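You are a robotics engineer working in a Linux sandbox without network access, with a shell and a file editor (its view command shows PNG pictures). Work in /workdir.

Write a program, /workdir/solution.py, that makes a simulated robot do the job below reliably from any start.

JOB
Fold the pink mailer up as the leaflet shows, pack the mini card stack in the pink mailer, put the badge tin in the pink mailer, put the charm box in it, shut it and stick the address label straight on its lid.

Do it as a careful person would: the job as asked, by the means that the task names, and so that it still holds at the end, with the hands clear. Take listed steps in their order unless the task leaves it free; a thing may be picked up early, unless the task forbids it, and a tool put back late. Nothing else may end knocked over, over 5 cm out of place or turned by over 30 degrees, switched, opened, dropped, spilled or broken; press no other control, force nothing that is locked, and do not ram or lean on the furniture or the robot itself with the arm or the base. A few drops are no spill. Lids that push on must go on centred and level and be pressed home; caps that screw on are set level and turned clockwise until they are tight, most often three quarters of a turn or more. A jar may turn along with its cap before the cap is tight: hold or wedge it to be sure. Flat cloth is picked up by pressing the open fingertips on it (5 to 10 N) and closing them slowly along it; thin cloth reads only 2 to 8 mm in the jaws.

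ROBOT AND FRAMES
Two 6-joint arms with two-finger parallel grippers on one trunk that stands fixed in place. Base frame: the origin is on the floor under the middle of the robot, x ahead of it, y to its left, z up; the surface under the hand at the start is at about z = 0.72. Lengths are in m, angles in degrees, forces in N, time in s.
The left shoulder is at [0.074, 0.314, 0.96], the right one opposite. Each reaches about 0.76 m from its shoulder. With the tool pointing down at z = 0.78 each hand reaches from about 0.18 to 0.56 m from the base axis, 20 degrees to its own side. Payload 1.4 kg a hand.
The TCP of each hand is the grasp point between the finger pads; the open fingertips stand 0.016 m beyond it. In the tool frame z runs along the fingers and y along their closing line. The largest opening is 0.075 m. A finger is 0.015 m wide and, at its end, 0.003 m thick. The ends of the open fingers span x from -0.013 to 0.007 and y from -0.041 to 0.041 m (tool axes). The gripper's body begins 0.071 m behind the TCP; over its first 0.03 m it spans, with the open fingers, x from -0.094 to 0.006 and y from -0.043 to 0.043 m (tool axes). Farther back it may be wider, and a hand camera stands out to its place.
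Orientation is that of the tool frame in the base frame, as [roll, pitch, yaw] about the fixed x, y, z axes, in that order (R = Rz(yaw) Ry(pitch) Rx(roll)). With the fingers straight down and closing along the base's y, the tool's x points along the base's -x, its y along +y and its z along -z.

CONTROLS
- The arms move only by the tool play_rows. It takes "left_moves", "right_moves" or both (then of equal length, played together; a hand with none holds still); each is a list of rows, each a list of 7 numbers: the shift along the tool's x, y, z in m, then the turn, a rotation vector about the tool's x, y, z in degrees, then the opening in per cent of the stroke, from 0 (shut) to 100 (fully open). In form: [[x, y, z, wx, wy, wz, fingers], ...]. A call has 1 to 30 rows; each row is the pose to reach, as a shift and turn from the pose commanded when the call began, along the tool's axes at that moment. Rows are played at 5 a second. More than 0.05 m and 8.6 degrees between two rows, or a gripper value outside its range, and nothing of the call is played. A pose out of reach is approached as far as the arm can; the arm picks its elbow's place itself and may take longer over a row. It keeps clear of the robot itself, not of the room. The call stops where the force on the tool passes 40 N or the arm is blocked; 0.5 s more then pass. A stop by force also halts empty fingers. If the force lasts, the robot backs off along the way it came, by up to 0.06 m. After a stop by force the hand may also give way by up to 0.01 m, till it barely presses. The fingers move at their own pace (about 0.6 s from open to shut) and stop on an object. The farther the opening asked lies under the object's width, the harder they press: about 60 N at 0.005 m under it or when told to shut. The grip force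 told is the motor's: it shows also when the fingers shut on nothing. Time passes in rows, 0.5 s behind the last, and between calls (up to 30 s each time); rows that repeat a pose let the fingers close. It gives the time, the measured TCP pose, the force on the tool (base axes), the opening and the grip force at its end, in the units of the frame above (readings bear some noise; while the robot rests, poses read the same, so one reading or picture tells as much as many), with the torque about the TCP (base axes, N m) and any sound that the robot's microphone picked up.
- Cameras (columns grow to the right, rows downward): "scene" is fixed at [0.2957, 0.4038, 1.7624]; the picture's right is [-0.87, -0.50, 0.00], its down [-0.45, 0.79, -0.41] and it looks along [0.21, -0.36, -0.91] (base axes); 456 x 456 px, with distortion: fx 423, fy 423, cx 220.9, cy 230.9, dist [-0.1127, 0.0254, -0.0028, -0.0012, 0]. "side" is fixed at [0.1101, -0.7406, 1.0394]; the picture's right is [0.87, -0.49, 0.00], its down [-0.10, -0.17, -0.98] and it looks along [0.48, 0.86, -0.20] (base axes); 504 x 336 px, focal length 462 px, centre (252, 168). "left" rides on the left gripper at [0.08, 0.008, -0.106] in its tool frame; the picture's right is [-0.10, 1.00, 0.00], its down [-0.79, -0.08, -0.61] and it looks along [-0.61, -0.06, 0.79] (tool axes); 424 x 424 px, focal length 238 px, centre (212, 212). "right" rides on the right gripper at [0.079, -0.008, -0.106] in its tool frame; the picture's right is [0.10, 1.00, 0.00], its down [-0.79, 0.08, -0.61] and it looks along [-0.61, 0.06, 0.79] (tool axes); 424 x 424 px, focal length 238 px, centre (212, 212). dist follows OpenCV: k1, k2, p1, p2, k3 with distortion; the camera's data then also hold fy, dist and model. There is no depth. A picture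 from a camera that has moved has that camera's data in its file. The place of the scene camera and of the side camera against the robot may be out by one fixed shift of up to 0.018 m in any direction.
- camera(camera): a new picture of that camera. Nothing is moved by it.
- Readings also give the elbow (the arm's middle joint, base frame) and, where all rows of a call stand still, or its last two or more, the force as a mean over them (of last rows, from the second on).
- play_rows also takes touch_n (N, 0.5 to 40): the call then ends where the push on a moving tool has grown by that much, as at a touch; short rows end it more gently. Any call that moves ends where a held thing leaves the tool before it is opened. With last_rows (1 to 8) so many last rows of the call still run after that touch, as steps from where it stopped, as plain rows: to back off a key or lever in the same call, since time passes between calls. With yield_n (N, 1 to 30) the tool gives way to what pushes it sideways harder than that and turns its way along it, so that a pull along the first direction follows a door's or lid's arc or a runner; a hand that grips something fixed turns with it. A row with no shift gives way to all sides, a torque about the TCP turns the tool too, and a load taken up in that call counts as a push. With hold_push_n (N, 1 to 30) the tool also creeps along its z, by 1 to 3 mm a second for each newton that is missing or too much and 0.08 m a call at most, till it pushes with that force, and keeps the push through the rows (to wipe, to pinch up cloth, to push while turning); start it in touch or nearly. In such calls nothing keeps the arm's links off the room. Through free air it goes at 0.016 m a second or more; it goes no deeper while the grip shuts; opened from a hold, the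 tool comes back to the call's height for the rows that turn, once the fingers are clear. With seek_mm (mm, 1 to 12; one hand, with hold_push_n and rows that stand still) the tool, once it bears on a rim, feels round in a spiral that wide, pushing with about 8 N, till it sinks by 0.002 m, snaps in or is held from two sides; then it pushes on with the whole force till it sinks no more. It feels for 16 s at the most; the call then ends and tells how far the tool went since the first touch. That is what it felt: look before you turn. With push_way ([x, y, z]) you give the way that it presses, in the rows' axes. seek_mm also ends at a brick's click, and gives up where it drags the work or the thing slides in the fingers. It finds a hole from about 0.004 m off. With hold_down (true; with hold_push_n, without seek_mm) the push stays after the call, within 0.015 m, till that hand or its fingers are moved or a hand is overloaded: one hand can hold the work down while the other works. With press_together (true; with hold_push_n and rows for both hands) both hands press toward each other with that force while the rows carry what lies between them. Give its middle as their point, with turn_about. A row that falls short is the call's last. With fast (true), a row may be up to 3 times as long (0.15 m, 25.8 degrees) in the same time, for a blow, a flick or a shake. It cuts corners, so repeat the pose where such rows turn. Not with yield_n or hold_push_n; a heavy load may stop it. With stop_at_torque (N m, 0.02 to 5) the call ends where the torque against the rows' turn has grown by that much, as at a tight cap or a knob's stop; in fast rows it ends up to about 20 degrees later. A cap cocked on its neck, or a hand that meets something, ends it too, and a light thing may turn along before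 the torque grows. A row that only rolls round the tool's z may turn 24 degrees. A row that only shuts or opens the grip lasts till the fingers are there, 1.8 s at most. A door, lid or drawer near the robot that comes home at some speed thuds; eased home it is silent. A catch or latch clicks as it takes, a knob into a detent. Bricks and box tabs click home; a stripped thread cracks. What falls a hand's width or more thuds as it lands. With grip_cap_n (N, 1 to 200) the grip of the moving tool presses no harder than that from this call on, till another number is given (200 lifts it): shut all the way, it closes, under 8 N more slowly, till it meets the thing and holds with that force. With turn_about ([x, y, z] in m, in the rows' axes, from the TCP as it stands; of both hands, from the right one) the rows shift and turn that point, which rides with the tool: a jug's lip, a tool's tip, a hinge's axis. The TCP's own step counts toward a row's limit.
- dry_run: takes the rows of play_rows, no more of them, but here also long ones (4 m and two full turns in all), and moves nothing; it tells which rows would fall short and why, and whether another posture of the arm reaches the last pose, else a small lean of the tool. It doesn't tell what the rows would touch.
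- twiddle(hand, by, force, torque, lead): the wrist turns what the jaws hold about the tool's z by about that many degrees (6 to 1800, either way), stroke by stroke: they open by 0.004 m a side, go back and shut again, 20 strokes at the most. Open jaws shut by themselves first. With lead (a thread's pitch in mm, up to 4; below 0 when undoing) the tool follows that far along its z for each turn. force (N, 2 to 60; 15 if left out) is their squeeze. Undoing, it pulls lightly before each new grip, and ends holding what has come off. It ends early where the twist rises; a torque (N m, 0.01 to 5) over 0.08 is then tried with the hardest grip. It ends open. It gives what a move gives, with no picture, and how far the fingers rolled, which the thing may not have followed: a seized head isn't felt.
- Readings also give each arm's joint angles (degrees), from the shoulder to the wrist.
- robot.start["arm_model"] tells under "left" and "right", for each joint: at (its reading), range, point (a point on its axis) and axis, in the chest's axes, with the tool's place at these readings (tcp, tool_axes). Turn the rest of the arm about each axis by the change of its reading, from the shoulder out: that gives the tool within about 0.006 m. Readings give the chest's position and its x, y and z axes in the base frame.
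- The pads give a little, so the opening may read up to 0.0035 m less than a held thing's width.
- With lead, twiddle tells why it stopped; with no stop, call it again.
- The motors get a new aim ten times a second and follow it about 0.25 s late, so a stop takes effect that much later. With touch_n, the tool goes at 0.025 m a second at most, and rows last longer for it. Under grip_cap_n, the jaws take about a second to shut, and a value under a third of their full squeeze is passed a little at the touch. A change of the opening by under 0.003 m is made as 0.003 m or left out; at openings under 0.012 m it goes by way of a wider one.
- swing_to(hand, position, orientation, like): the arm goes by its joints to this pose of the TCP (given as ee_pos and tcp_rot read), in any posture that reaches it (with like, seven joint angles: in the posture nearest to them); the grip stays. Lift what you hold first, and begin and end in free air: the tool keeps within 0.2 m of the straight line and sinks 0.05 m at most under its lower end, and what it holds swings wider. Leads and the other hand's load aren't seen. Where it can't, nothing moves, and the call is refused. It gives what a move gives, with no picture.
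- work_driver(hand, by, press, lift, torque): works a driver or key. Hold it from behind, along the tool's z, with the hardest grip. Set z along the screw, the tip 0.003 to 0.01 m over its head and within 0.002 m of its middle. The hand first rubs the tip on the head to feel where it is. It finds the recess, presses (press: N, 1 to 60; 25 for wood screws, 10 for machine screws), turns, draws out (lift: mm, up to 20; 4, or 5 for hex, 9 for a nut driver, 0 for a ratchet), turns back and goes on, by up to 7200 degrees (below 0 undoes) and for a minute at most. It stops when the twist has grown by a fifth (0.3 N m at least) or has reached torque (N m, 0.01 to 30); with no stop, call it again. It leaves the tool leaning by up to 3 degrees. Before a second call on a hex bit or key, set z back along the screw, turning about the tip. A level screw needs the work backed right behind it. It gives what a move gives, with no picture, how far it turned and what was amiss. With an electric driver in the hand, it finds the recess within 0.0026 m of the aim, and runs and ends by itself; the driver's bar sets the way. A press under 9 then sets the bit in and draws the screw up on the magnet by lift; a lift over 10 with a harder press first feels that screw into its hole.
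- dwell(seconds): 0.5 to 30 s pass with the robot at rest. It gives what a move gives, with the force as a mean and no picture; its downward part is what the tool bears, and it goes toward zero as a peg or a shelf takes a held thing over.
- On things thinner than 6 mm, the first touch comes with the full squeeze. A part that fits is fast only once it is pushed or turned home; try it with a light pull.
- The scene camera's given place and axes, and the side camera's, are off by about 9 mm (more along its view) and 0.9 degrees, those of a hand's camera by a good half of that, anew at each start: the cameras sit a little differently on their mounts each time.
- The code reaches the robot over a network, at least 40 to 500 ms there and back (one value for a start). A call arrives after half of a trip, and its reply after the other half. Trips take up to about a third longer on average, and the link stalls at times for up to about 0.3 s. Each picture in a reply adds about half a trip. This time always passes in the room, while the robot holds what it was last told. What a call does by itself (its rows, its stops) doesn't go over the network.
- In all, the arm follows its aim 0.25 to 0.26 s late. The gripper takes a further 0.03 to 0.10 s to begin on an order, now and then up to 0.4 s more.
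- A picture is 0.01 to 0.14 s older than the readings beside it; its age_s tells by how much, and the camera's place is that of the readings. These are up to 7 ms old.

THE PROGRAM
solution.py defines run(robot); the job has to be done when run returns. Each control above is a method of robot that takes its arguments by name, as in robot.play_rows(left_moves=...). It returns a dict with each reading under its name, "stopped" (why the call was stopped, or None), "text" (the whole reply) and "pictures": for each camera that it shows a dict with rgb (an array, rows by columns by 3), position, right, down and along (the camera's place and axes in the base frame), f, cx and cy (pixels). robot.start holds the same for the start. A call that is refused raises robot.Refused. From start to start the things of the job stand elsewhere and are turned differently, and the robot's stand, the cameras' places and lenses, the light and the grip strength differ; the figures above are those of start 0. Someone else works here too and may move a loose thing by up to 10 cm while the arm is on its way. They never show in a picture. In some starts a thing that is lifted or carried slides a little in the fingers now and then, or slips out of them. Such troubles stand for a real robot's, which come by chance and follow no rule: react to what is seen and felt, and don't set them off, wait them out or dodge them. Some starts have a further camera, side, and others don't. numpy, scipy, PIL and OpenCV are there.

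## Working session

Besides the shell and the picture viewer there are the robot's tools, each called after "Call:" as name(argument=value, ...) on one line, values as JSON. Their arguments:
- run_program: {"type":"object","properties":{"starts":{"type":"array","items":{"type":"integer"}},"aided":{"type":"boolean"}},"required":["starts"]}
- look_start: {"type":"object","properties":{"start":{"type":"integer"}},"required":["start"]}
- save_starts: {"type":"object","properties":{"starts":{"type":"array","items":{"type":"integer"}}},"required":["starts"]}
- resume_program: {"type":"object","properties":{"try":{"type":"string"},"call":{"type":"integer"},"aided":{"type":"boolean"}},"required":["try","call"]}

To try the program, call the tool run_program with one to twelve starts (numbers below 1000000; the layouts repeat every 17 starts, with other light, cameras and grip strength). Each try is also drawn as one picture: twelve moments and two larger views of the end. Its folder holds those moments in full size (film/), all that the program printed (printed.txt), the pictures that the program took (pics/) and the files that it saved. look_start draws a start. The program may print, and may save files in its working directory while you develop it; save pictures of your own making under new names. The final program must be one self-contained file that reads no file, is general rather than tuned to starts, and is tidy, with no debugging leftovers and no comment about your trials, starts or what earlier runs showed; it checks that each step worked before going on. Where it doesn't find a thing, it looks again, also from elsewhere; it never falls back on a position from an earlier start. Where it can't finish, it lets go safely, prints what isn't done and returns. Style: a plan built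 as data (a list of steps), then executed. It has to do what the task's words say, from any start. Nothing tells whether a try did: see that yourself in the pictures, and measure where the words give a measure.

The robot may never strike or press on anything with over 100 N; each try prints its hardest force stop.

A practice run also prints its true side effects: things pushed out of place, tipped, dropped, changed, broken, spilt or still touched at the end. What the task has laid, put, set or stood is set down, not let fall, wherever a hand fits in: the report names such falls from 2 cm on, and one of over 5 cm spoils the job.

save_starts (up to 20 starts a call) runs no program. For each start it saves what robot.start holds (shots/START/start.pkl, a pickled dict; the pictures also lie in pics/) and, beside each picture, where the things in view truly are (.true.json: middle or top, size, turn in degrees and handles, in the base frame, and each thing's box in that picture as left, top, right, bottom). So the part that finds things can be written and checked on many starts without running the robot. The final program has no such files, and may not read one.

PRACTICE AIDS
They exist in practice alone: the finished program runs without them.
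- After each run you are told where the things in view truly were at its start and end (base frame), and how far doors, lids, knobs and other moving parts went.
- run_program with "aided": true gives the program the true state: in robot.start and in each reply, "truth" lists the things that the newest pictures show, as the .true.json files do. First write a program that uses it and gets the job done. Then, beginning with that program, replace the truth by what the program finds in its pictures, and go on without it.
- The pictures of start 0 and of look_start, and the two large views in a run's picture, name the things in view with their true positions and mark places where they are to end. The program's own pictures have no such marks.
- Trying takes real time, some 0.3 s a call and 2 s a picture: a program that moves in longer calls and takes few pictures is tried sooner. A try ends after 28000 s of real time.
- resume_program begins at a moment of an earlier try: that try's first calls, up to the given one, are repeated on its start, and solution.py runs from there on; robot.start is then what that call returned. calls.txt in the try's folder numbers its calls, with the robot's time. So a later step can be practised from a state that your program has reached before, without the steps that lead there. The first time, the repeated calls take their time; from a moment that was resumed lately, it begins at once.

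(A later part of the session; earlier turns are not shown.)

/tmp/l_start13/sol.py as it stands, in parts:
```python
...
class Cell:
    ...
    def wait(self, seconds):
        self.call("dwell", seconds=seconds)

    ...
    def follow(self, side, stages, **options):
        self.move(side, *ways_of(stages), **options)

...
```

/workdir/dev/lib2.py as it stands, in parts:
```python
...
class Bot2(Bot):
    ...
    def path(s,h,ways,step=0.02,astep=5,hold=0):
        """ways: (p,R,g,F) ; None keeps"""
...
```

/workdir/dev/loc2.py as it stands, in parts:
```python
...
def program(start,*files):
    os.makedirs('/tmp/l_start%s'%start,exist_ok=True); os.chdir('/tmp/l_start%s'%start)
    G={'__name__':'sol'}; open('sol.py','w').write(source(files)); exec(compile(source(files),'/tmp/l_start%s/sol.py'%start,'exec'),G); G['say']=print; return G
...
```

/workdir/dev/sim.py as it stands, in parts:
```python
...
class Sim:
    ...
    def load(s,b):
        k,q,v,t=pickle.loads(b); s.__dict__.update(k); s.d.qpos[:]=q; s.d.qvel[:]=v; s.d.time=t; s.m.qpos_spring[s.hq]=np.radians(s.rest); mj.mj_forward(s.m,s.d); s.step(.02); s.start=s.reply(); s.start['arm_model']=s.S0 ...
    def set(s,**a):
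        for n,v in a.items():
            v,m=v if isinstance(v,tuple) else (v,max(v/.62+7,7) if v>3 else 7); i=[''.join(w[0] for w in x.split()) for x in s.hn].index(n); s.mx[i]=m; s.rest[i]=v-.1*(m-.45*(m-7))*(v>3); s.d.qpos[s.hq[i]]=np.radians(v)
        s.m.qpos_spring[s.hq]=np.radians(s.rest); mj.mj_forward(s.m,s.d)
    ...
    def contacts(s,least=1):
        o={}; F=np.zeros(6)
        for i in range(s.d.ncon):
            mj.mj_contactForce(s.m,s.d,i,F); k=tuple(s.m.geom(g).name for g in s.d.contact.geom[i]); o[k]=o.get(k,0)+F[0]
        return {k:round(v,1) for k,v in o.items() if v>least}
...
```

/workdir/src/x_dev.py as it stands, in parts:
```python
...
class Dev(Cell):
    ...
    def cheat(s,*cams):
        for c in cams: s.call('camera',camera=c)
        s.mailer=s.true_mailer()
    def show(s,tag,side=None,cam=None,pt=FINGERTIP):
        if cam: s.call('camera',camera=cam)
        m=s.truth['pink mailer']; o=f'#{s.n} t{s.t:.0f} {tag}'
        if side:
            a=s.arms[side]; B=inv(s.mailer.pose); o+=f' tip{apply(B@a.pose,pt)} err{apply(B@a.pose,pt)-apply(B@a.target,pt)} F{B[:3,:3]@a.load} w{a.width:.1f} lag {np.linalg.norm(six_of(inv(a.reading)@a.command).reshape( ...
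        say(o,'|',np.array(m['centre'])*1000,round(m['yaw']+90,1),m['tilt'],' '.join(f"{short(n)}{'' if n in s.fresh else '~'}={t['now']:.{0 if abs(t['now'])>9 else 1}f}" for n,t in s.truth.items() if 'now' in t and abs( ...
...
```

```bash
cd /workdir; awk '/>> raise the left outer/{p=1} p' /tmp/full_16.txt | grep -v "NO WAY" | cut -c1-230 | head -60; echo; awk '/>> shut the lid/{p=1} p' /tmp/full_13.txt | cut -c1-200 | uniq -c | head -30; awk '/>> pack the mini/{p=1} p' /tmp/full_8.txt | cut -c1-200 | grep -v "NO WAY" | head -20
```

```text
>> raise the left outer wall
   thread left 0.3s room 11 effort 2 {} -10/-85/74 -20/-90/80
   thread right 0.1s room 30 effort 4 {'mailer': (-1, 9)} -89/87/30 -89/87/30
   slide 73 [-13.1  63.9  10.9]
   thread left 0.1s room 22 effort 0 {} -91/-64/17 -102/-75/17
   thread right 0.1s room 39 effort 0 {} 90/-0/7 79/-11/7
   slide 3 [-0.9  2.2  0.5]
   thread left 0.3s room 10 effort 2 {} -10/-85/74 -20/-90/80
   thread right 0.2s room 30 effort 4 {'mailer': (-1, 9)} -89/87/30 -89/87/30
#169 t543 lifted tip[-62.4 -30.5 125.2] err[-0.7 -0.3 -1. ] F[ 6.4  0.4 -3.1] w2.9 lag [3. 1.] | [ 338.1 -188.   802.4] 0.5 2.1 fw=74 bw=81 lfe=93 lbe=90 llw=-22 rfe=91 rbe=90
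#170 t545 under tip[-30.3 193.1  42.2] err[-0.3  0.4 -0.2] F[-0.7  3.8  6.1] w0.0 lag [3. 0.] | [ 337.8 -187.8  801.9] 0.5 3.1 fw=73 bw=81 lfe=93 lbe=90 llw=-22 rfe=91 rbe=90
#171 t549 down tip[-53.5 -29.5  43.7] err[-0.5  0.7  0.2] F[-2.6 -1.3 21.5] w2.9 lag [30.  7.] | [ 338.6 -187.   721.8] 0.4 0.2 fw=88 bw=81 lfe=92 lbe=90 low=19 lwt=4.9 liw=4.4 llw=-22 rfe=91 rbe=90 row=0.5
#172 t553 up tip[-31.1  98.8 111.2] err[-1.1  0.6 -1.9] F[-1.   4.2 -0.6] w-0.0 lag [7. 1.] | [ 338.4 -186.9  721.5] 0.5 0.0 fw=88 bw=81 lfe=92 lbe=90 low=82 lwt=4.8 liw=4.3 llw=-22 rfe=91 rbe=90
   thread left 0.1s room 9 effort 2 {} 59/-91/24
#176 t567 done | [ 338.4 -186.9  721.5] 0.5 0.0 fw=88 bw=82 lfe=92 lbe=90 low=48 llw=-22 rfe=91 rbe=90
>> straighten the back wall
   thread left 0.2s room 8 effort 74 {'table': (-11, 1), 'mailer': (-10, 2)} 20/-105/70 20/-115/60
#179 t576 upright tip[56.9 59.2 54. ] err[-0.5 -0.8  0.6] F[-10.6   3.8   2.5] w-0.0 lag [8. 1.] | [ 338.4 -186.9  721.5] 0.5 0.0 fw=88 bw=92 lfe=92 lbe=90 low=47 llw=-22 rfe=91 rbe=90
#180 t579 done | [ 338.4 -186.9  721.5] 0.6 0.0 fw=88 bw=91 lfe=92 lbe=90 low=46 llw=-22 rfe=91 rbe=90
>> roll the left inner wall in
   thread left 0.2s room 42 effort 13 {'mailer': (-2, 13)} 3/-77/39 0/-0/24
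   thread right 0.3s room 19 effort 4 {'mailer': (-1, 19)} -89/87/30
   slide 133 [ -71.6 -111.1   -4.5]
   thread left 0.1s room 16 effort 0 {} -90/-83/15 -86/-78/15
   thread right 0.1s room 38 effort 0 {} 90/-0/2 94/4/2
   slide 3 [-2.2 -1.2  0. ]
   thread left 0.2s room 42 effort 9 {} 3/-77/39 0/-0/20
   thread right 0.3s room 20 effort 4 {'mailer': (-1, 19)} -89/87/30 -89/87/30
#189 t611 in tip[-20.3 189.5  68.9] err[-0.3  0.3  0. ] F[-3.5  3.1  2.9] w12.0 lag [4. 0.] | [398.2 -70.8 721.5] 5.0 0.0 fw=88 bw=82 lfe=92 lbe=90 low=44 llw=-22 rfe=91 rbe=90
#193 t616 roll tip[-19.4  99.   95.6] err[ 0.6 -3.1  3.6] F[-3.7  4.9  2.7] w26.0 lag [5. 0.] | [398.2 -70.8 721.5] 5.0 0.0 fw=88 bw=82 lfe=92 lbe=90 low=90 lwt=3.6 liw=3.0 llw=-22 rfe=91 rbe=90
#194 t617 roll tip[-19.   92.1  91.9] err[ 1.  -4.2  5. ] F[-5.2  6.7  2.8] w40.8 lag [6. 1.] | [398.2 -70.8 721.5] 5.0 0.0 fw=88 bw=82 lfe=93 lbe=90 low=90 lwt=13 liw=10 llw=-22 rfe=91 rbe=90
#195 t619 roll tip[-18.7  83.5  80.7] err[ 1.3 -6.   5.6] F[-3.4  4.7  5. ] w57.6 lag [11.  2.] | [398.2 -70.8 721.5] 5.0 0.0 fw=88 bw=82 lfe=93 lbe=90 low=90 lwt=33 liw=11 llw=-22 rfe=91 rbe=90
#196 t620 roll tip[-18.6  74.1  68.8] err[ 1.4 -6.5  5.1] F[-3.1  3.4  5.5] w55.4 lag [17.  3.] | [398.2 -70.8 721.5] 5.0 0.0 fw=88 bw=82 lfe=93 lbe=90 low=90 lwt=53 liw=12 llw=-22 rfe=91 rbe=90
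#197 t622 roll tip[-18.5  73.3  57.9] err[ 1.5 -0.2  1.1] F[-3.4  5.8  5.8] w38.0 lag [18.  3.] | [398.2 -70.9 721.5] 5.0 0.0 fw=88 bw=82 lfe=93 lbe=91 low=90 lwt=74 liw=21 llw=-22 rfe=91 rbe=90
#198 t623 roll tip[-18.3  73.1  51.2] err[ 1.7 -0.8  2.9] F[-3.1  7.   6.6] w34.6 lag [19.  3.] | [398.3 -71.4 721.5] 5.0 0.0 fw=88 bw=82 lfe=93 lbe=91 low=90 lwt=76 liw=39 llw=-22 rfe=91 rbe=90
#199 t624 roll tip[-17.7  72.1  44.7] err[ 2.3 -1.1  8.4] F[-3.4  7.8  6.5] w34.2 lag [13.  1.] | [398.3 -71.5 721.4] 5.0 0.0 fw=88 bw=82 lfe=93 lbe=91 low=90 lwt=78 liw=52 llw=-22 rfe=91 rbe=90
#200 t626 roll tip[-16.4  73.4  30.1] err[ 3.6 -2.4  7.7] F[-3.2  6.3  4.1] w31.1 lag [12.  2.] | [398.4 -71.8 721.5] 5.0 0.0 fw=88 bw=82 lfe=93 lbe=92 low=90 lwt=80 liw=72 llw=-22 rfe=91 rbe=90
#201 t628 pinch 0 1 tip[-17.5  84.8  28.5] err[ 2.5 -2.4  7.5] F[-7.6  8.6  3.4] w11.9 lag [9. 1.] | [398.7 -72.1 721.6] 4.9 0.1 fw=88 bw=83 lfe=90 lbe=90 low=90 lwt=74 liw=107 llw=-22 rfe=91 rbe=90
#202 t630 pinch 0 -18 tip[-21.   86.5   5.3] err[ -1.   -0.8 -12.7] F[ 1.6 -1.4 13.3] w14.0 lag [52.  8.] | [398.6 -72.  721.4] 4.9 0.0 fw=88 bw=84 lfe=90 lbe=90 low=90 lwt=80 liw=101 llw=-22 rfe=91 rbe=90
#203 t633 pinch -9 4 tip[-19.7  84.6  28.5] err[ 0.3 -2.6  7.5] F[-1.5  9.   0.2] w14.7 lag [3. 3.] | [399.3 -73.1 732.8] 4.5 7.3 fw=88 bw=83 lfe=90 lbe=90 low=90 lwt=76 liw=104 llw=-22 rfe=91 rbe=90 row=7.3
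#204 t635 pinch 7 4 tip[-21.7  81.5  18.7] err[-1.7 -5.7 -2.3] F[  3.8 -13.3  -7.4] w13.2 lag [19.  2.] | [398.2 -72.1 728.7] 5.0 4.1 fw=90 bw=83 lfe=89 lbe=89 low=89 lwt=63 liw=113 llw=-22 rfe=91 rbe=90 row=3.6
#205 t638 pinch -9 6 tip[-17.9  81.6  36.7] err[ 2.1 -5.6 15.7] F[-5.3 12.   2. ] w11.5 lag [4. 3.] | [400.3 -73.8 737. ] 3.9 9.9 fw=89 bw=83 lfe=90 lbe=90 low=90 lwt=69 liw=112 llw=-22 rfe=91 rbe=90 row=10
#206 t640 pinch 7 6 tip[-20.6  79.7  25.9] err[-0.6 -7.5  4.9] F[  2.4 -12.6  -5.6] w15.6 lag [19.  3.] | [398.9 -72.2 732.1] 4.6 6.1 fw=90 bw=83 lfe=89 lbe=89 low=89 lwt=59 liw=114 llw=-22 rfe=91 rbe=90 row=5.8
#208 t643 open -4.7 tip[-19.3  82.6  23.8] err[ 0.7 -4.6  2.7] F[ 1.9 -5.1 -0.8] w24.0 lag [4. 0.] | [399.  -72.  730.4] 4.8 5.8 fw=88 bw=83 l=-0.5 lfe=90 lbe=89 low=89 lwt=66 liw=107 llw=-22 rfe=91 rbe=90 row=5.8
   thread left 0.2s room 11 effort 0 {} -145/25/24
   TROUBLE it has not come out as it should
#213 t656 then | [400.  -67.8 721.4] 4.8 0.0 fw=85 bw=83 lfe=91 lbe=88 low=58 lwt=45 liw=68 llw=-22 rfe=91 rbe=90 row=2.0
Trouble as I tried to roll the left inner wall in: it has not come out as it should
   thread right 0.2s room 37 effort 0 {} 115/-35/24
>> straighten the back wall
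   thread left 0.1s room 16 effort 35 {'leaflet': (-3, 1), 'mini card stack': (-7, 2), 'mailer': (-8, 2)} 0/-115/60 -20/-120/48
   thread right 0.1s room 25 effort 4 {'mailer': (-1, 5)} -89/87/30 -89/87/30
   thread left 0.1s room 28 effort 14 {'mailer': (-7, 2)} -20/-120/48
   thread right 0.1s room 39 effort 4 {'mailer': (-1, 5)} -89/87/30 -89/87/30
   slide 48 [ 14.8  -3.1 -15.2]
   thread left 0.1s room 18 effort 0 {} -90/-0/6 -75/15/6
   thread right 0.1s room 43 effort 0 {} 90/-0/6 105/15/6
   slide 3 [ 1.1  0.1 -1.1]
   thread left 0.1s room 28 effort 13 {'mailer': (-6, 2)} -20/-120/48
   thread right 0.1s room 38 effort 4 {'mailer': (-1, 5)} -89/87/30 -89/87/30

      1 >> shut the lid
      1    thread right 0.2s room 12 effort 1 {} 90/90/35 92/83/35
      2    NO WAY left [391. -50.  -3.]
      1    thread right 0.2s room 9 effort 1 {} 90/90/40 92/84/40
      1    thread left 0.3s room 5 effort 11 {'mailer': (-5, 7)} 0/-105/70
      1    slide 13 [-9.4 -0.1 -2.8]
      1    thread right 0.2s room 12 effort 1 {} 90/90/35 92/83/35
      2    NO WAY left [391. -50.  -3.]
      1    TROUBLE the arms cannot get at the work
      1 #338 t999 then | [390.6 -50.1 721.4] -2.8 0.0 fw=84 bw=84 l=-10 tf=61 lfe=91 lbe=91 low=90 lwt=90 liw=90 llw=95 rfe=89 rbe=90 row=90 rwt=90 riw=90 rlw=105
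      1 Trouble as I tried to shut the lid: the arms cannot get at the work
      1    thread right 0.2s room 34 effort 0 {} 123/-27/24
      1 >> shut the lid
      1    thread right 0.2s room 12 effort 1 {} 90/90/35 92/83/35
      2    NO WAY left [391. -50.  -3.]
      1    thread right 0.2s room 9 effort 1 {} 90/90/40 92/84/40
      1    thread left 0.3s room 5 effort 11 {'mailer': (-5, 7)} 0/-105/70
      1    slide 13 [-9.4 -0.1 -2.8]
      1    thread right 0.2s room 12 effort 1 {} 90/90/35 92/83/35
      2    NO WAY left [391. -50.  -3.]
      1    TROUBLE the arms cannot get at the work
      1 #340 t1009 then | [390.6 -50.1 721.4] -2.8 0.0 fw=84 bw=84 l=-10 tf=61 lfe=91 lbe=91 low=90 lwt=90 liw=90 llw=95 rfe=89 rbe=90 row=90 rwt=90 riw=90 rlw=105
      1 Trouble as I tried to shut the lid: the arms cannot get at the work
      1 #341 t1014 END | [390.6 -50.1 721.4] -2.8 0.0 fw=84 bw=84 l=-10 tf=61 lfe=91 lbe=91 low=90 lwt=90 liw=90 llw=95 rfe=89 rbe=90 row=90 rwt=90 riw=90 rlw=105
      1 UNDONE 3 shut the lid
      1 near {'d': 0.006, 'who': ('left_rail', 'right_cap5'), 'call': 247} hits [('lf-1_0', 'badge tin'), ('lf-1_0', 'charm box'), ('lf-1_0', 'mini card stack'), ('lf-1_1', 'tuck_flap'), ('lf1_0', 'badge tin'
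>> pack the mini card stack
   found #271 mini card stack 1 [0. 0. 0.]
#272 t825 at tip[ -5.  205.    9.6] err[-0.6 -0.1 -0.2] F[0.9 2.1 3.9] w74.0 lag [6. 1.] | [419.4 -51.3 721.4] 15.6 0.0 fw=84 bw=84 lfe=90 lbe=91 low=90 lwt=90 liw=90 llw=-22 rfe=89 rbe=90 row=90 rwt=
#273 t827 grip tip[ -4.8 204.9   9.5] err[-0.4 -0.1 -0.3] F[0.8 0.8 3. ] w54.0 lag [6. 1.] | [419.4 -51.3 721.4] 15.6 0.0 fw=84 bw=84 lfe=90 lbe=91 low=90 lwt=90 liw=90 llw=-22 rfe=89 rbe=90 row=90 rw
#277 t841 down tip[ 6.3  1.3 10.4] err[-0.7  1.3 -1.9] F[-0.  -2.   1.9] w53.9 lag [6. 1.] | [419.4 -51.3 721.4] 15.6 0.0 fw=84 bw=84 lfe=90 lbe=91 low=90 lwt=90 liw=90 llw=-22 rfe=89 rbe=90 row=90 rw
   found #282 mini card stack 1 [0. 0. 0.]
#282 t847 done | [419.4 -51.3 721.4]
```

```bash
cd /workdir; for l in 8 13 3; do echo "== $l"; awk '/^>>/{s=$0; sub(/>> /,"",s); n=0} /slide [0-9]/{if(!n++)printf "\n%s:", s; printf " %s", $2} /NO WAY/{w++} / done /{if(n){x=$0; sub(/.*\| /,"",x); printf "  -> %s noway %d", substr(x,1,28),w}; w=0}' /tmp/full_$l.txt; echo; done; awk '/>> pack the mini/{exit} /^>>/{print} /thread/{n++; t+=$3} / done /{print "    ",n,t; n=0;t=0}' /tmp/full_8.txt | paste - - | cut -c1-80
```

```text
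== 8

slide the blank into reach: 163 121 96 65 36 27 14  -> [ 381.4 -123.2  721.4] 33.8  noway 4
loosen the left wing: 79 5  -> [ 321.6 -185.2  721.5] 25.6  noway 15
crease the back wall: 40 47 24 11  -> [ 325.5 -198.6  721.4] 32.8  noway 53
raise the front wall: 109 12  -> [388.6 -97.4 721.4] 39.3 0.0 noway 2
fold the right back ear in: 59 3  -> [ 342.3 -108.8  721.4] 30.4  noway 2
turn the mailer square: 3  -> [ 342.3 -108.8  721.4] 30.4  noway 0
fold the left front ear in: 143 162 143 150 152 155 6  -> [ 446.2 -148.2  721.4] 1.7 0 noway 2
straighten the back wall: 111 3  -> [416.3 -52.4 721.5] 14.7 0.0 noway 6
== 13

slide the blank into reach: 192 143 126 100 59 39 13  -> [ 374.  -134.1  721.4] 27.9  noway 5
loosen the left wing: 68 6  -> [ 318.2 -184.6  721.5] 33.7  noway 19
raise the front wall: 108 30 24 12  -> [400.7 -88.  721.4] 34.4 0.0 noway 2
fold the right back ear in: 77 3  -> [327.8 -89.4 721.4] 34.9 0.0 noway 4
turn the mailer square: 49 3  -> [325.9 -70.6 721.4] 21.1 0.0 noway 0
fold the left front ear in: 119 6  -> [ 396.8 -144.9  721.4] 5.7 0 noway 4
fold the left wing in: 92 6  -> [399.2 -56.8 721.4] 4.0 0.0  noway 1
fold the right wing in: 31 5  -> [387.6 -51.1 721.4] -3.4 0.0 noway 1
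shut the lid: 13
shut the lid: 13
== 3

slide the blank into reach: 75 9  -> [ 347.1 -134.7  721.4] 18.9  noway 0
loosen the left wing: 82 39 45 21 8  -> [ 321.4 -200.1  721.5] 30.5  noway 14
raise the front wall: 100 21 12  -> [ 390.6 -119.5  721.4] 33.5  noway 2
fold the right back ear in: 89 3  -> [ 326.7 -129.1  721.4] 15.6  noway 20
turn the mailer square: 45 4  -> [ 366.4 -130.3  721.4] 19.7  noway 0
raise the left outer wall: 52 4  -> [ 383.4 -147.8  721.5] 5.8 0 noway 2
raise the right outer wall: 97 3  -> [400.6 -53.5 721.5] 5.0 0.0  noway 1
fold the right wing in: 34 3  -> [372.2 -51.4 721.4] 0.4 0.0  noway 2
>> find everything	      
>> slide the blank into reach	     22 2.9
>> loosen the front wall	     2 0.2
>> loosen the left wing	     20 2
>> raise the back wall	     5 1.8
>> crease the back wall	     104 70.5
>> raise the front wall	     5 0.7
>> crease the front wall	     5 2.8
>> fold the right front ear in	     3 1.4
>> fold the right back ear in	     9 4
>> turn the mailer square	     0 0
>> fold the left front ear in	     17 3.9
>> fold the left back ear in	     3 1.4
>> raise the left outer wall	     3 0.6
>> straighten the back wall	     8 0.8
>> roll the left inner wall in	     2 0.4
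>> raise the right outer wall	     3 0.5
>> roll the right inner wall in	     3 0.7
```

```bash
cd /workdir; for d in runs/050_*; do s=${d##*start}; echo -n "$s: "; awk '/^>> loosen the left wing/{p=1} /^>> raise the back/{p=0} p&&/thread/{t=$NF} p&&/ in [0-9]/{n++} END{print t,n}' $d/out.txt; done; awk '/>> fold the left front ear/{p=1} /fold the left back/{p=0} p' /tmp/full_8.txt | cut -c1-150 | head -40; python3 - <<'E'
import pickle,numpy as np
P=pickle.load(open('/workdir/dev/places.pkl','rb'))
for l in range(17):
    print(l,{n[:5]:(int(p[0][0,3]),int(p[0][1,3]),int(np.degrees(np.arctan2(p[0][1,0],p[0][0,0])))) for n,p in P[l].items() if n in('mat','address label','leaflet',"table's edge")})
E
```

```text
12: 176/26/34 4
13: -1/58/19 3
14: -6/19/43 2
15: -5/26/34 4
16: -1/58/19 3
18: -5/27/34 2
2:  
5: -5/26/34 4
6: -5/27/34 4
7: -3/38/26 4
8: -3/38/26 3
9: -3/39/26 2
>> fold the left front ear in
   NO WAY left [ 342. -109.   30.]
   NO WAY left [ 340. -110.   30.]
   thread left 0.5s room 17 effort 11 {} 60/-45/36 60/-90/36
   thread right 0.8s room 36 effort 10 {'mailer': (-2, 0)} 100/60/12
   slide 143 [-102.7   41.2   30.4]
   thread left 0.1s room 14 effort 0 {} -91/-64/17 -121/-94/17
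   thread right 0.1s room 40 effort 0 {} 90/-0/8 60/-30/8
   slide 162 [ 3.2 52.3 51.1]
   thread left 0.1s room 31 effort 1 {} -92/-80/31 -143/-131/31
   thread right 0.1s room 10 effort 0 {} 90/-0/6 39/-51/6
   slide 143 [ 1.2 40.1 45.8]
   thread left 0.1s room 27 effort 1 {} -90/-90/30 -136/-136/30
   thread right 0.1s room 16 effort 0 {} 90/-0/0 44/-46/0
   slide 150 [ 7.7 43.1 47.9]
   thread left 0.1s room 27 effort 1 {} -90/-90/30 -138/-138/30
   thread right 0.1s room 13 effort 0 {} 90/-0/0 42/-48/0
   slide 152 [ 9.6 43.5 48.3]
   thread left 0.1s room 27 effort 1 {} -90/-90/30 -138/-138/30
   thread right 0.1s room 13 effort 0 {} 90/-0/0 42/-48/0
   slide 155 [12.  43.4 49.4]
   thread left 0.1s room 27 effort 1 {} -90/-90/30 -139/-139/30
   thread right 0.1s room 11 effort 0 {} 90/-0/0 41/-49/0
   slide 6 [1.2 1.8 1.7]
   thread left 0.6s room 15 effort 11 {'mailer': (-1, 12)} 60/-45/36 60/-90/36
   thread right 0.7s room 44 effort 15 {} 0/0/36 0/-0/36
#162 t527 in tip[-71.6 118.9  22. ] err[-0.6 -0.2 -0. ] F[-2.3  4.2  3.3] w0.0 lag [3. 0.] | [ 446.2 -148.1  721.4] 1.7 0.0 fw=84 bw=81 llw=-22 rfe=88
#164 t539 held tip[-32.6  61.1  18.1] err[-2.3  3.3 -0.9] F[-3.3  5.1  1.7] w-0.0 lag [10.  2.] | [ 446.2 -148.2  721.4] 1.7 0.0 fw=79 bw=82 lfe=151 l
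   thread left 0.1s room 13 effort 1 {} -162/-2/24
#169 t554 done | [ 446.2 -148.2  721.4] 1.7 0.0 fw=81 bw=82 lfe=93 llw=-22 rfe=88 rbe=90
0 {'mat': (621, 317, -36), 'leafl': (785, -62, 0), 'table': (257, 0, 0), 'addre': (491, -324, -32)}
1 {'mat': (542, 238, -27), 'leafl': (842, -28, -3), 'table': (310, 0, 0), 'addre': (518, -432, -29)}
2 {'mat': (456, 153, 26), 'leafl': (671, -172, 3), 'table': (154, 0, 0), 'addre': (430, -528, -12)}
3 {'mat': (353, 193, -12), 'table': (179, 0, 0), 'addre': (382, -495, 18), 'leafl': (630, -180, 0)}
4 {'mat': (455, 361, 1), 'leafl': (770, -56, 0), 'table': (246, 0, 0), 'addre': (507, -438, 0)}
5 {'mat': (556, 188, -5), 'leafl': (778, -166, 0), 'table': (252, 0, 0), 'addre': (469, -506, -3)}
6 {'mat': (554, 329, -73), 'leafl': (736, -24, 0), 'table': (199, 0, 0), 'addre': (458, -385, 24)}
7 {'table': (160, 0, 0), 'addre': (348, -449, -26), 'leafl': (610, -180, 0), 'mat': (322, 187, 0)}
8 {'mat': (426, 188, 18), 'leafl': (703, -132, 0), 'table': (183, 0, 0), 'addre': (456, -515, 35)}
9 {'mat': (450, 242, -18), 'leafl': (673, -150, 0), 'table': (153, 0, 0), 'addre': (370, -524, 29)}
10 {'mat': (436, 358, -12), 'leafl': (668, -8, 0), 'table': (150, 0, 0), 'addre': (381, -304, -11)}
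11 {'mat': (532, 200, -17), 'table': (194, 0, 0), 'addre': (422, -469, 0), 'leafl': (710, -180, 0)}
12 {'mat': (447, 296, -11), 'leafl': (683, -33, 0), 'table': (163, 0, 0), 'addre': (388, -345, -8)}
13 {'mat': (470, 183, 5), 'leafl': (702, -206, -1), 'table': (177, 0, 0), 'addre': (439, -551, 10)}
14 {'mat': (410, 365, 86), 'leafl': (823, 71, -4), 'table': (279, 0, 0), 'addre': (516, -315, 2)}
15 {'mat': (366, 361, 5), 'leafl': (724, -60, 1), 'table': (191, 0, 0), 'addre': (425, -420, -10)}
16 {'mat': (445, 192, 91), 'leafl': (631, -69, 0), 'table': (182, 0, 0), 'addre': (376, -505, 12)}
```

```bash
cd /workdir; cat dev/loc2.py; cat > dev/tow1.py <<'E'
import sys,os; sys.path.insert(0,'/workdir/dev')
from loc2 import Sim,program,np
s=Sim(8,pose=(.342,-.109,30.4),mu_table=.45,mu_finger=.7); G=program('8','x_dev.py'); G['say']=print; s.filming=0
c=G['CELL']=G['Dev'](s); G['find_everything'](c); c.station=G['SQUARE']
s.set(fw=(84,140),bw=(81,140),rfe=88,rbe=88,llw=-22); c.wait(1); c.cheat()
goal=G['flat_pose'](445,-150,0)
w=G['next_stroke'](c,goal); st=G['begin'](c,w); print(w.side)
for x in st[1:]:
    c.follow(w.side,[x],pace=6,rest=2); c.show('x',w.side); print('     ',{k:float(v) for k,v in s.contacts().items() if 'table' not in k})
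E
timeout 100 python3 dev/tow1.py | cut -c1-260
```

```text
"""python3 dev/loc2.py START file... [k=v]: run src on the mock; film -> v/a.png"""
import sys,os; sys.path.insert(0,os.path.dirname(__file__))
from sim import *
from mk2 import source
def program(start,*files):
    os.makedirs('/tmp/l_start%s'%start,exist_ok=True); os.chdir('/tmp/l_start%s'%start)
    G={'__name__':'sol'}; open('sol.py','w').write(source(files)); exec(compile(source(files),'/tmp/l_start%s/sol.py'%start,'exec'),G); G['say']=print; return G
def report(s): print('near',s.near,'hits',sorted(set((a[0]+a.split('_',1)[1],b) for a,b in s.hits if not(a.split('_')[1][0]=='f' and a[-1]=='0' and b.replace('_',' ') in list(PAN)+['table']))))
if __name__=='__main__':
    kw={a.split('=')[0]:eval(a.split('=',1)[1]) for a in sys.argv if '=' in a}; film=kw.pop('film',1); eye=kw.pop('eye',None); win=kw.pop('win',None); over=kw.pop('G',{}); log=kw.pop('log',None)
    s=Sim(int(sys.argv[1])%17,**kw); G=program(sys.argv[1],*[a for a in sys.argv[2:] if '=' not in a]); G.update(over); s.filming=film; s.log=log
    if eye: s.eye=eye
    try: G['run'](s)
    finally:
        report(s)
        if s.film: s.sheet(HERE+'/../v/a.png',s.film[int(win[0]/film):int(win[1]/film)] if win else None)
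   thread left 0.1s room 13 effort 0 {} -91/-67/16 -121/-97/16
   thread right 0.1s room 41 effort 0 {} 90/-0/7 60/-30/7
-1
#6 t13 x tip[-56.1  24.7  41.3] err[ 0.  -0.3  0.1] F[-0.3  2.5  4.2] w40.0 lag [6. 1.] | [ 342.  -109.   721.4] 30.4 0.0 fw=80 bw=78 llw=-22 rfe=85 rbe=85
      {}
#7 t14 x tip[-54.6  24.6  41.3] err[ 1.5 -0.4  0.1] F[-1.2  0.9  4.1] w2.9 lag [6. 1.] | [ 343.6 -108.2  721.5] 30.4 0.0 fw=83 bw=77 llw=-22 rfe=85 rbe=85
      {('front_wall', 'right_f1_0'): 30.1, ('front_wall', 'right_f-1_0'): 29.9}
#8 t15 x tip[-57.   23.7  43.8] err[-0.9 -1.3 -0.4] F[ 0.3  1.  -3.5] w2.8 lag [5. 1.] | [ 341.7 -110.3  723. ] 30.6 1.4 fw=82 bw=75 llw=-22 rfe=84 rbe=84
      {('front_wall', 'right_f1_0'): 30.0, ('front_wall', 'right_f-1_0'): 30.0}
#9 t18 x tip[-30.8   1.1  41.3] err[-17.2   6.   -2.9] F[-9.2  2.1  4.1] w5.4 lag [18.  5.] | [ 370.7 -126.   721.4] 23.5 0.0 fw=91 bw=72 llw=-22 rfe=84 rbe=84
      {('', 'left_inner_wall'): 3.8, ('front_wall', 'right_f1_0'): 34.4, ('front_wall', 'right_f-1_0'): 28.9}
#10 t21 x tip[ -5.7 -26.6  41.9] err[-38.1  11.   -2.4] F[-15.2   4.3   8.3] w16.9 lag [37. 10.] | [ 407.5 -125.7  721.5] 32.6 0.0 fw=93 bw=75 low=0.7 llw=-22 rfe=84 rbe=83
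      {('', 'left_inner_wall'): 5.9, ('base6', 'right_front_ear'): 1.7, ('front_wall', 'right_f1_0'): 48.6, ('front_wall', 'right_f-1_0'): 38.5, ('right_outer_wall', 'right_front_ear'): 10.4}
#11 t22 x tip[ -5.4 -27.   42. ] err[-37.7  10.5   0.7] F[-11.2   4.   11. ] w17.5 lag [38.  9.] | [ 408.2 -125.8  721.4] 32.7 0.0 fw=93 bw=75 low=0.6 llw=-22 rfe=83 rbe=83
      {('', 'left_inner_wall'): 5.6, ('base6', 'right_front_ear'): 1.7, ('front_wall', 'right_f1_0'): 43.8, ('front_wall', 'right_f-1_0'): 32.0, ('right_outer_wall', 'right_front_ear'): 11.6}
#12 t24 x tip[ 31.5 -39.8  40.4] err[-0.8 -2.2 -0.8] F[-4.7 -0.9  3.1] w40.0 lag [3. 1.] | [ 456.4 -100.8  721.8] 49.5 0.4 fw=82 bw=72 llw=-22 rfe=83 rbe=83
      {}
#13 t27 x tip[ 26.9 -34.5  95.9] err[-0.  -0.1  0. ] F[ 0.2 -1.6 -3.9] w40.0 lag [7. 1.] | [ 456.1 -101.   721.4] 49.5 0.0 fw=80 bw=72 llw=-22 rfe=83 rbe=82
      {}
```

```bash
cd /workdir; grep -n -A18 "^class Block" src/*.py | cut -d- -f3- ; grep -n -B2 -A14 "^def note_place" src/e_things.py; grep -n -A12 "^THINGS" src/e_things.py
```

```text
src/a_geom.py:202:class Block:
    """An upright box that the arms have to keep clear of."""

    def __init__(self, pose, size):
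        self.pose, self.size = pose, np.asarray(size, float)

    def distance(self, points):
        beyond = np.moveaxis(np.abs((points - self.pose[:3, 3]) @ self.pose[:3, :3]) - self.size / 2, -1, 0).copy()
        return np.linalg.norm(np.maximum(beyond, 0), axis=0) + np.minimum(beyond.max(0), 0)
67-
68-
69:def note_place(cell, name, pose):
70-    thing = THINGS[name]
71-    if name in ITEMS and "mat" in cell.blocks:
72-        on_mat = cell.blocks["mat"].distance(vec(*pose[:2, 3], TABLE + 1)) < 0
73-        pose = flat_pose(*pose[:2, 3], heading_of(pose), TABLE - MAT_TOP * (not on_mat))
74-    cell.places[name] = pose
75-    if thing.size[2]:
76-        cell.blocks[name] = Block(pose @ shift(thing.centre, 0, thing.size[2] / 2), thing.size)
77-
78-
79-def survey(cell, picture, names):
80-    """Find things in a picture of the whole table; tells which of them it does not show."""
81-    missing = []
82-    for name in names:
83-        thing, middle = THINGS[name], flat_pose({"leaflet": 740, "table's edge": 150}.get(name, 450), 0, 0)
28:THINGS = {
29-    "mat": Thing([Face(("blue",), *rim(oblong(280, 180), MAT_TOP))], (280, 180, MAT_TOP), 0, ANYWHERE),
30-    "address label": Thing([Face(("white", "paper"), *rim(oblong(LABEL_LENGTH, LABEL_WIDTH), FEEDER_TOP)),
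31-                            Face(("slate",), *rim([(-8, -59), (104, -59), (104, 59), (-8, 59)], FEEDER_TOP, False), (1, 0))],
32-                           (144, 118, FEEDER_TOP), 32, ANYWHERE),
33-    "leaflet": Thing([Face(("paper", "white", "red"), *rim([(50, 210), (0, 210), (0, -210), (50, -210)], 4, False), (1, 0)),
34-                      Face(("wood",), *rim([(0, 210), (0, -210)], 4, False), (-1, 1))], (160, 420, 300), 80, (220, 400, 25)),
35-    "table's edge": Thing([Face(("wood", "pink", "blue"), *rim([(0, 300), (0, -300)], 0, False))], (0, 0, 0), 0, (330, 0, 15)),
36-    "mini card stack": Thing([Face(("white", "paper", "teal"), *rim(oblong(85, 54), MAT_TOP + 11))],
37-                             (85, 54, MAT_TOP + ITEM_HEIGHT), 0, (220, 220, 90)),
38-    "badge tin": Thing([Face(("yellow",), *rim(disc(42), MAT_TOP + ITEM_HEIGHT))], (52, 52, MAT_TOP + ITEM_HEIGHT), 0, (220, 220, 0)),
39-    "charm box": Thing([Face(("purple", "lilac"), *rim(oblong(62, 42), MAT_TOP + 9))], (62, 42, MAT_TOP + ITEM_HEIGHT), 0, (220, 220, 90))}
40-ITEMS = ("mini card stack", "badge tin", "charm box")
```

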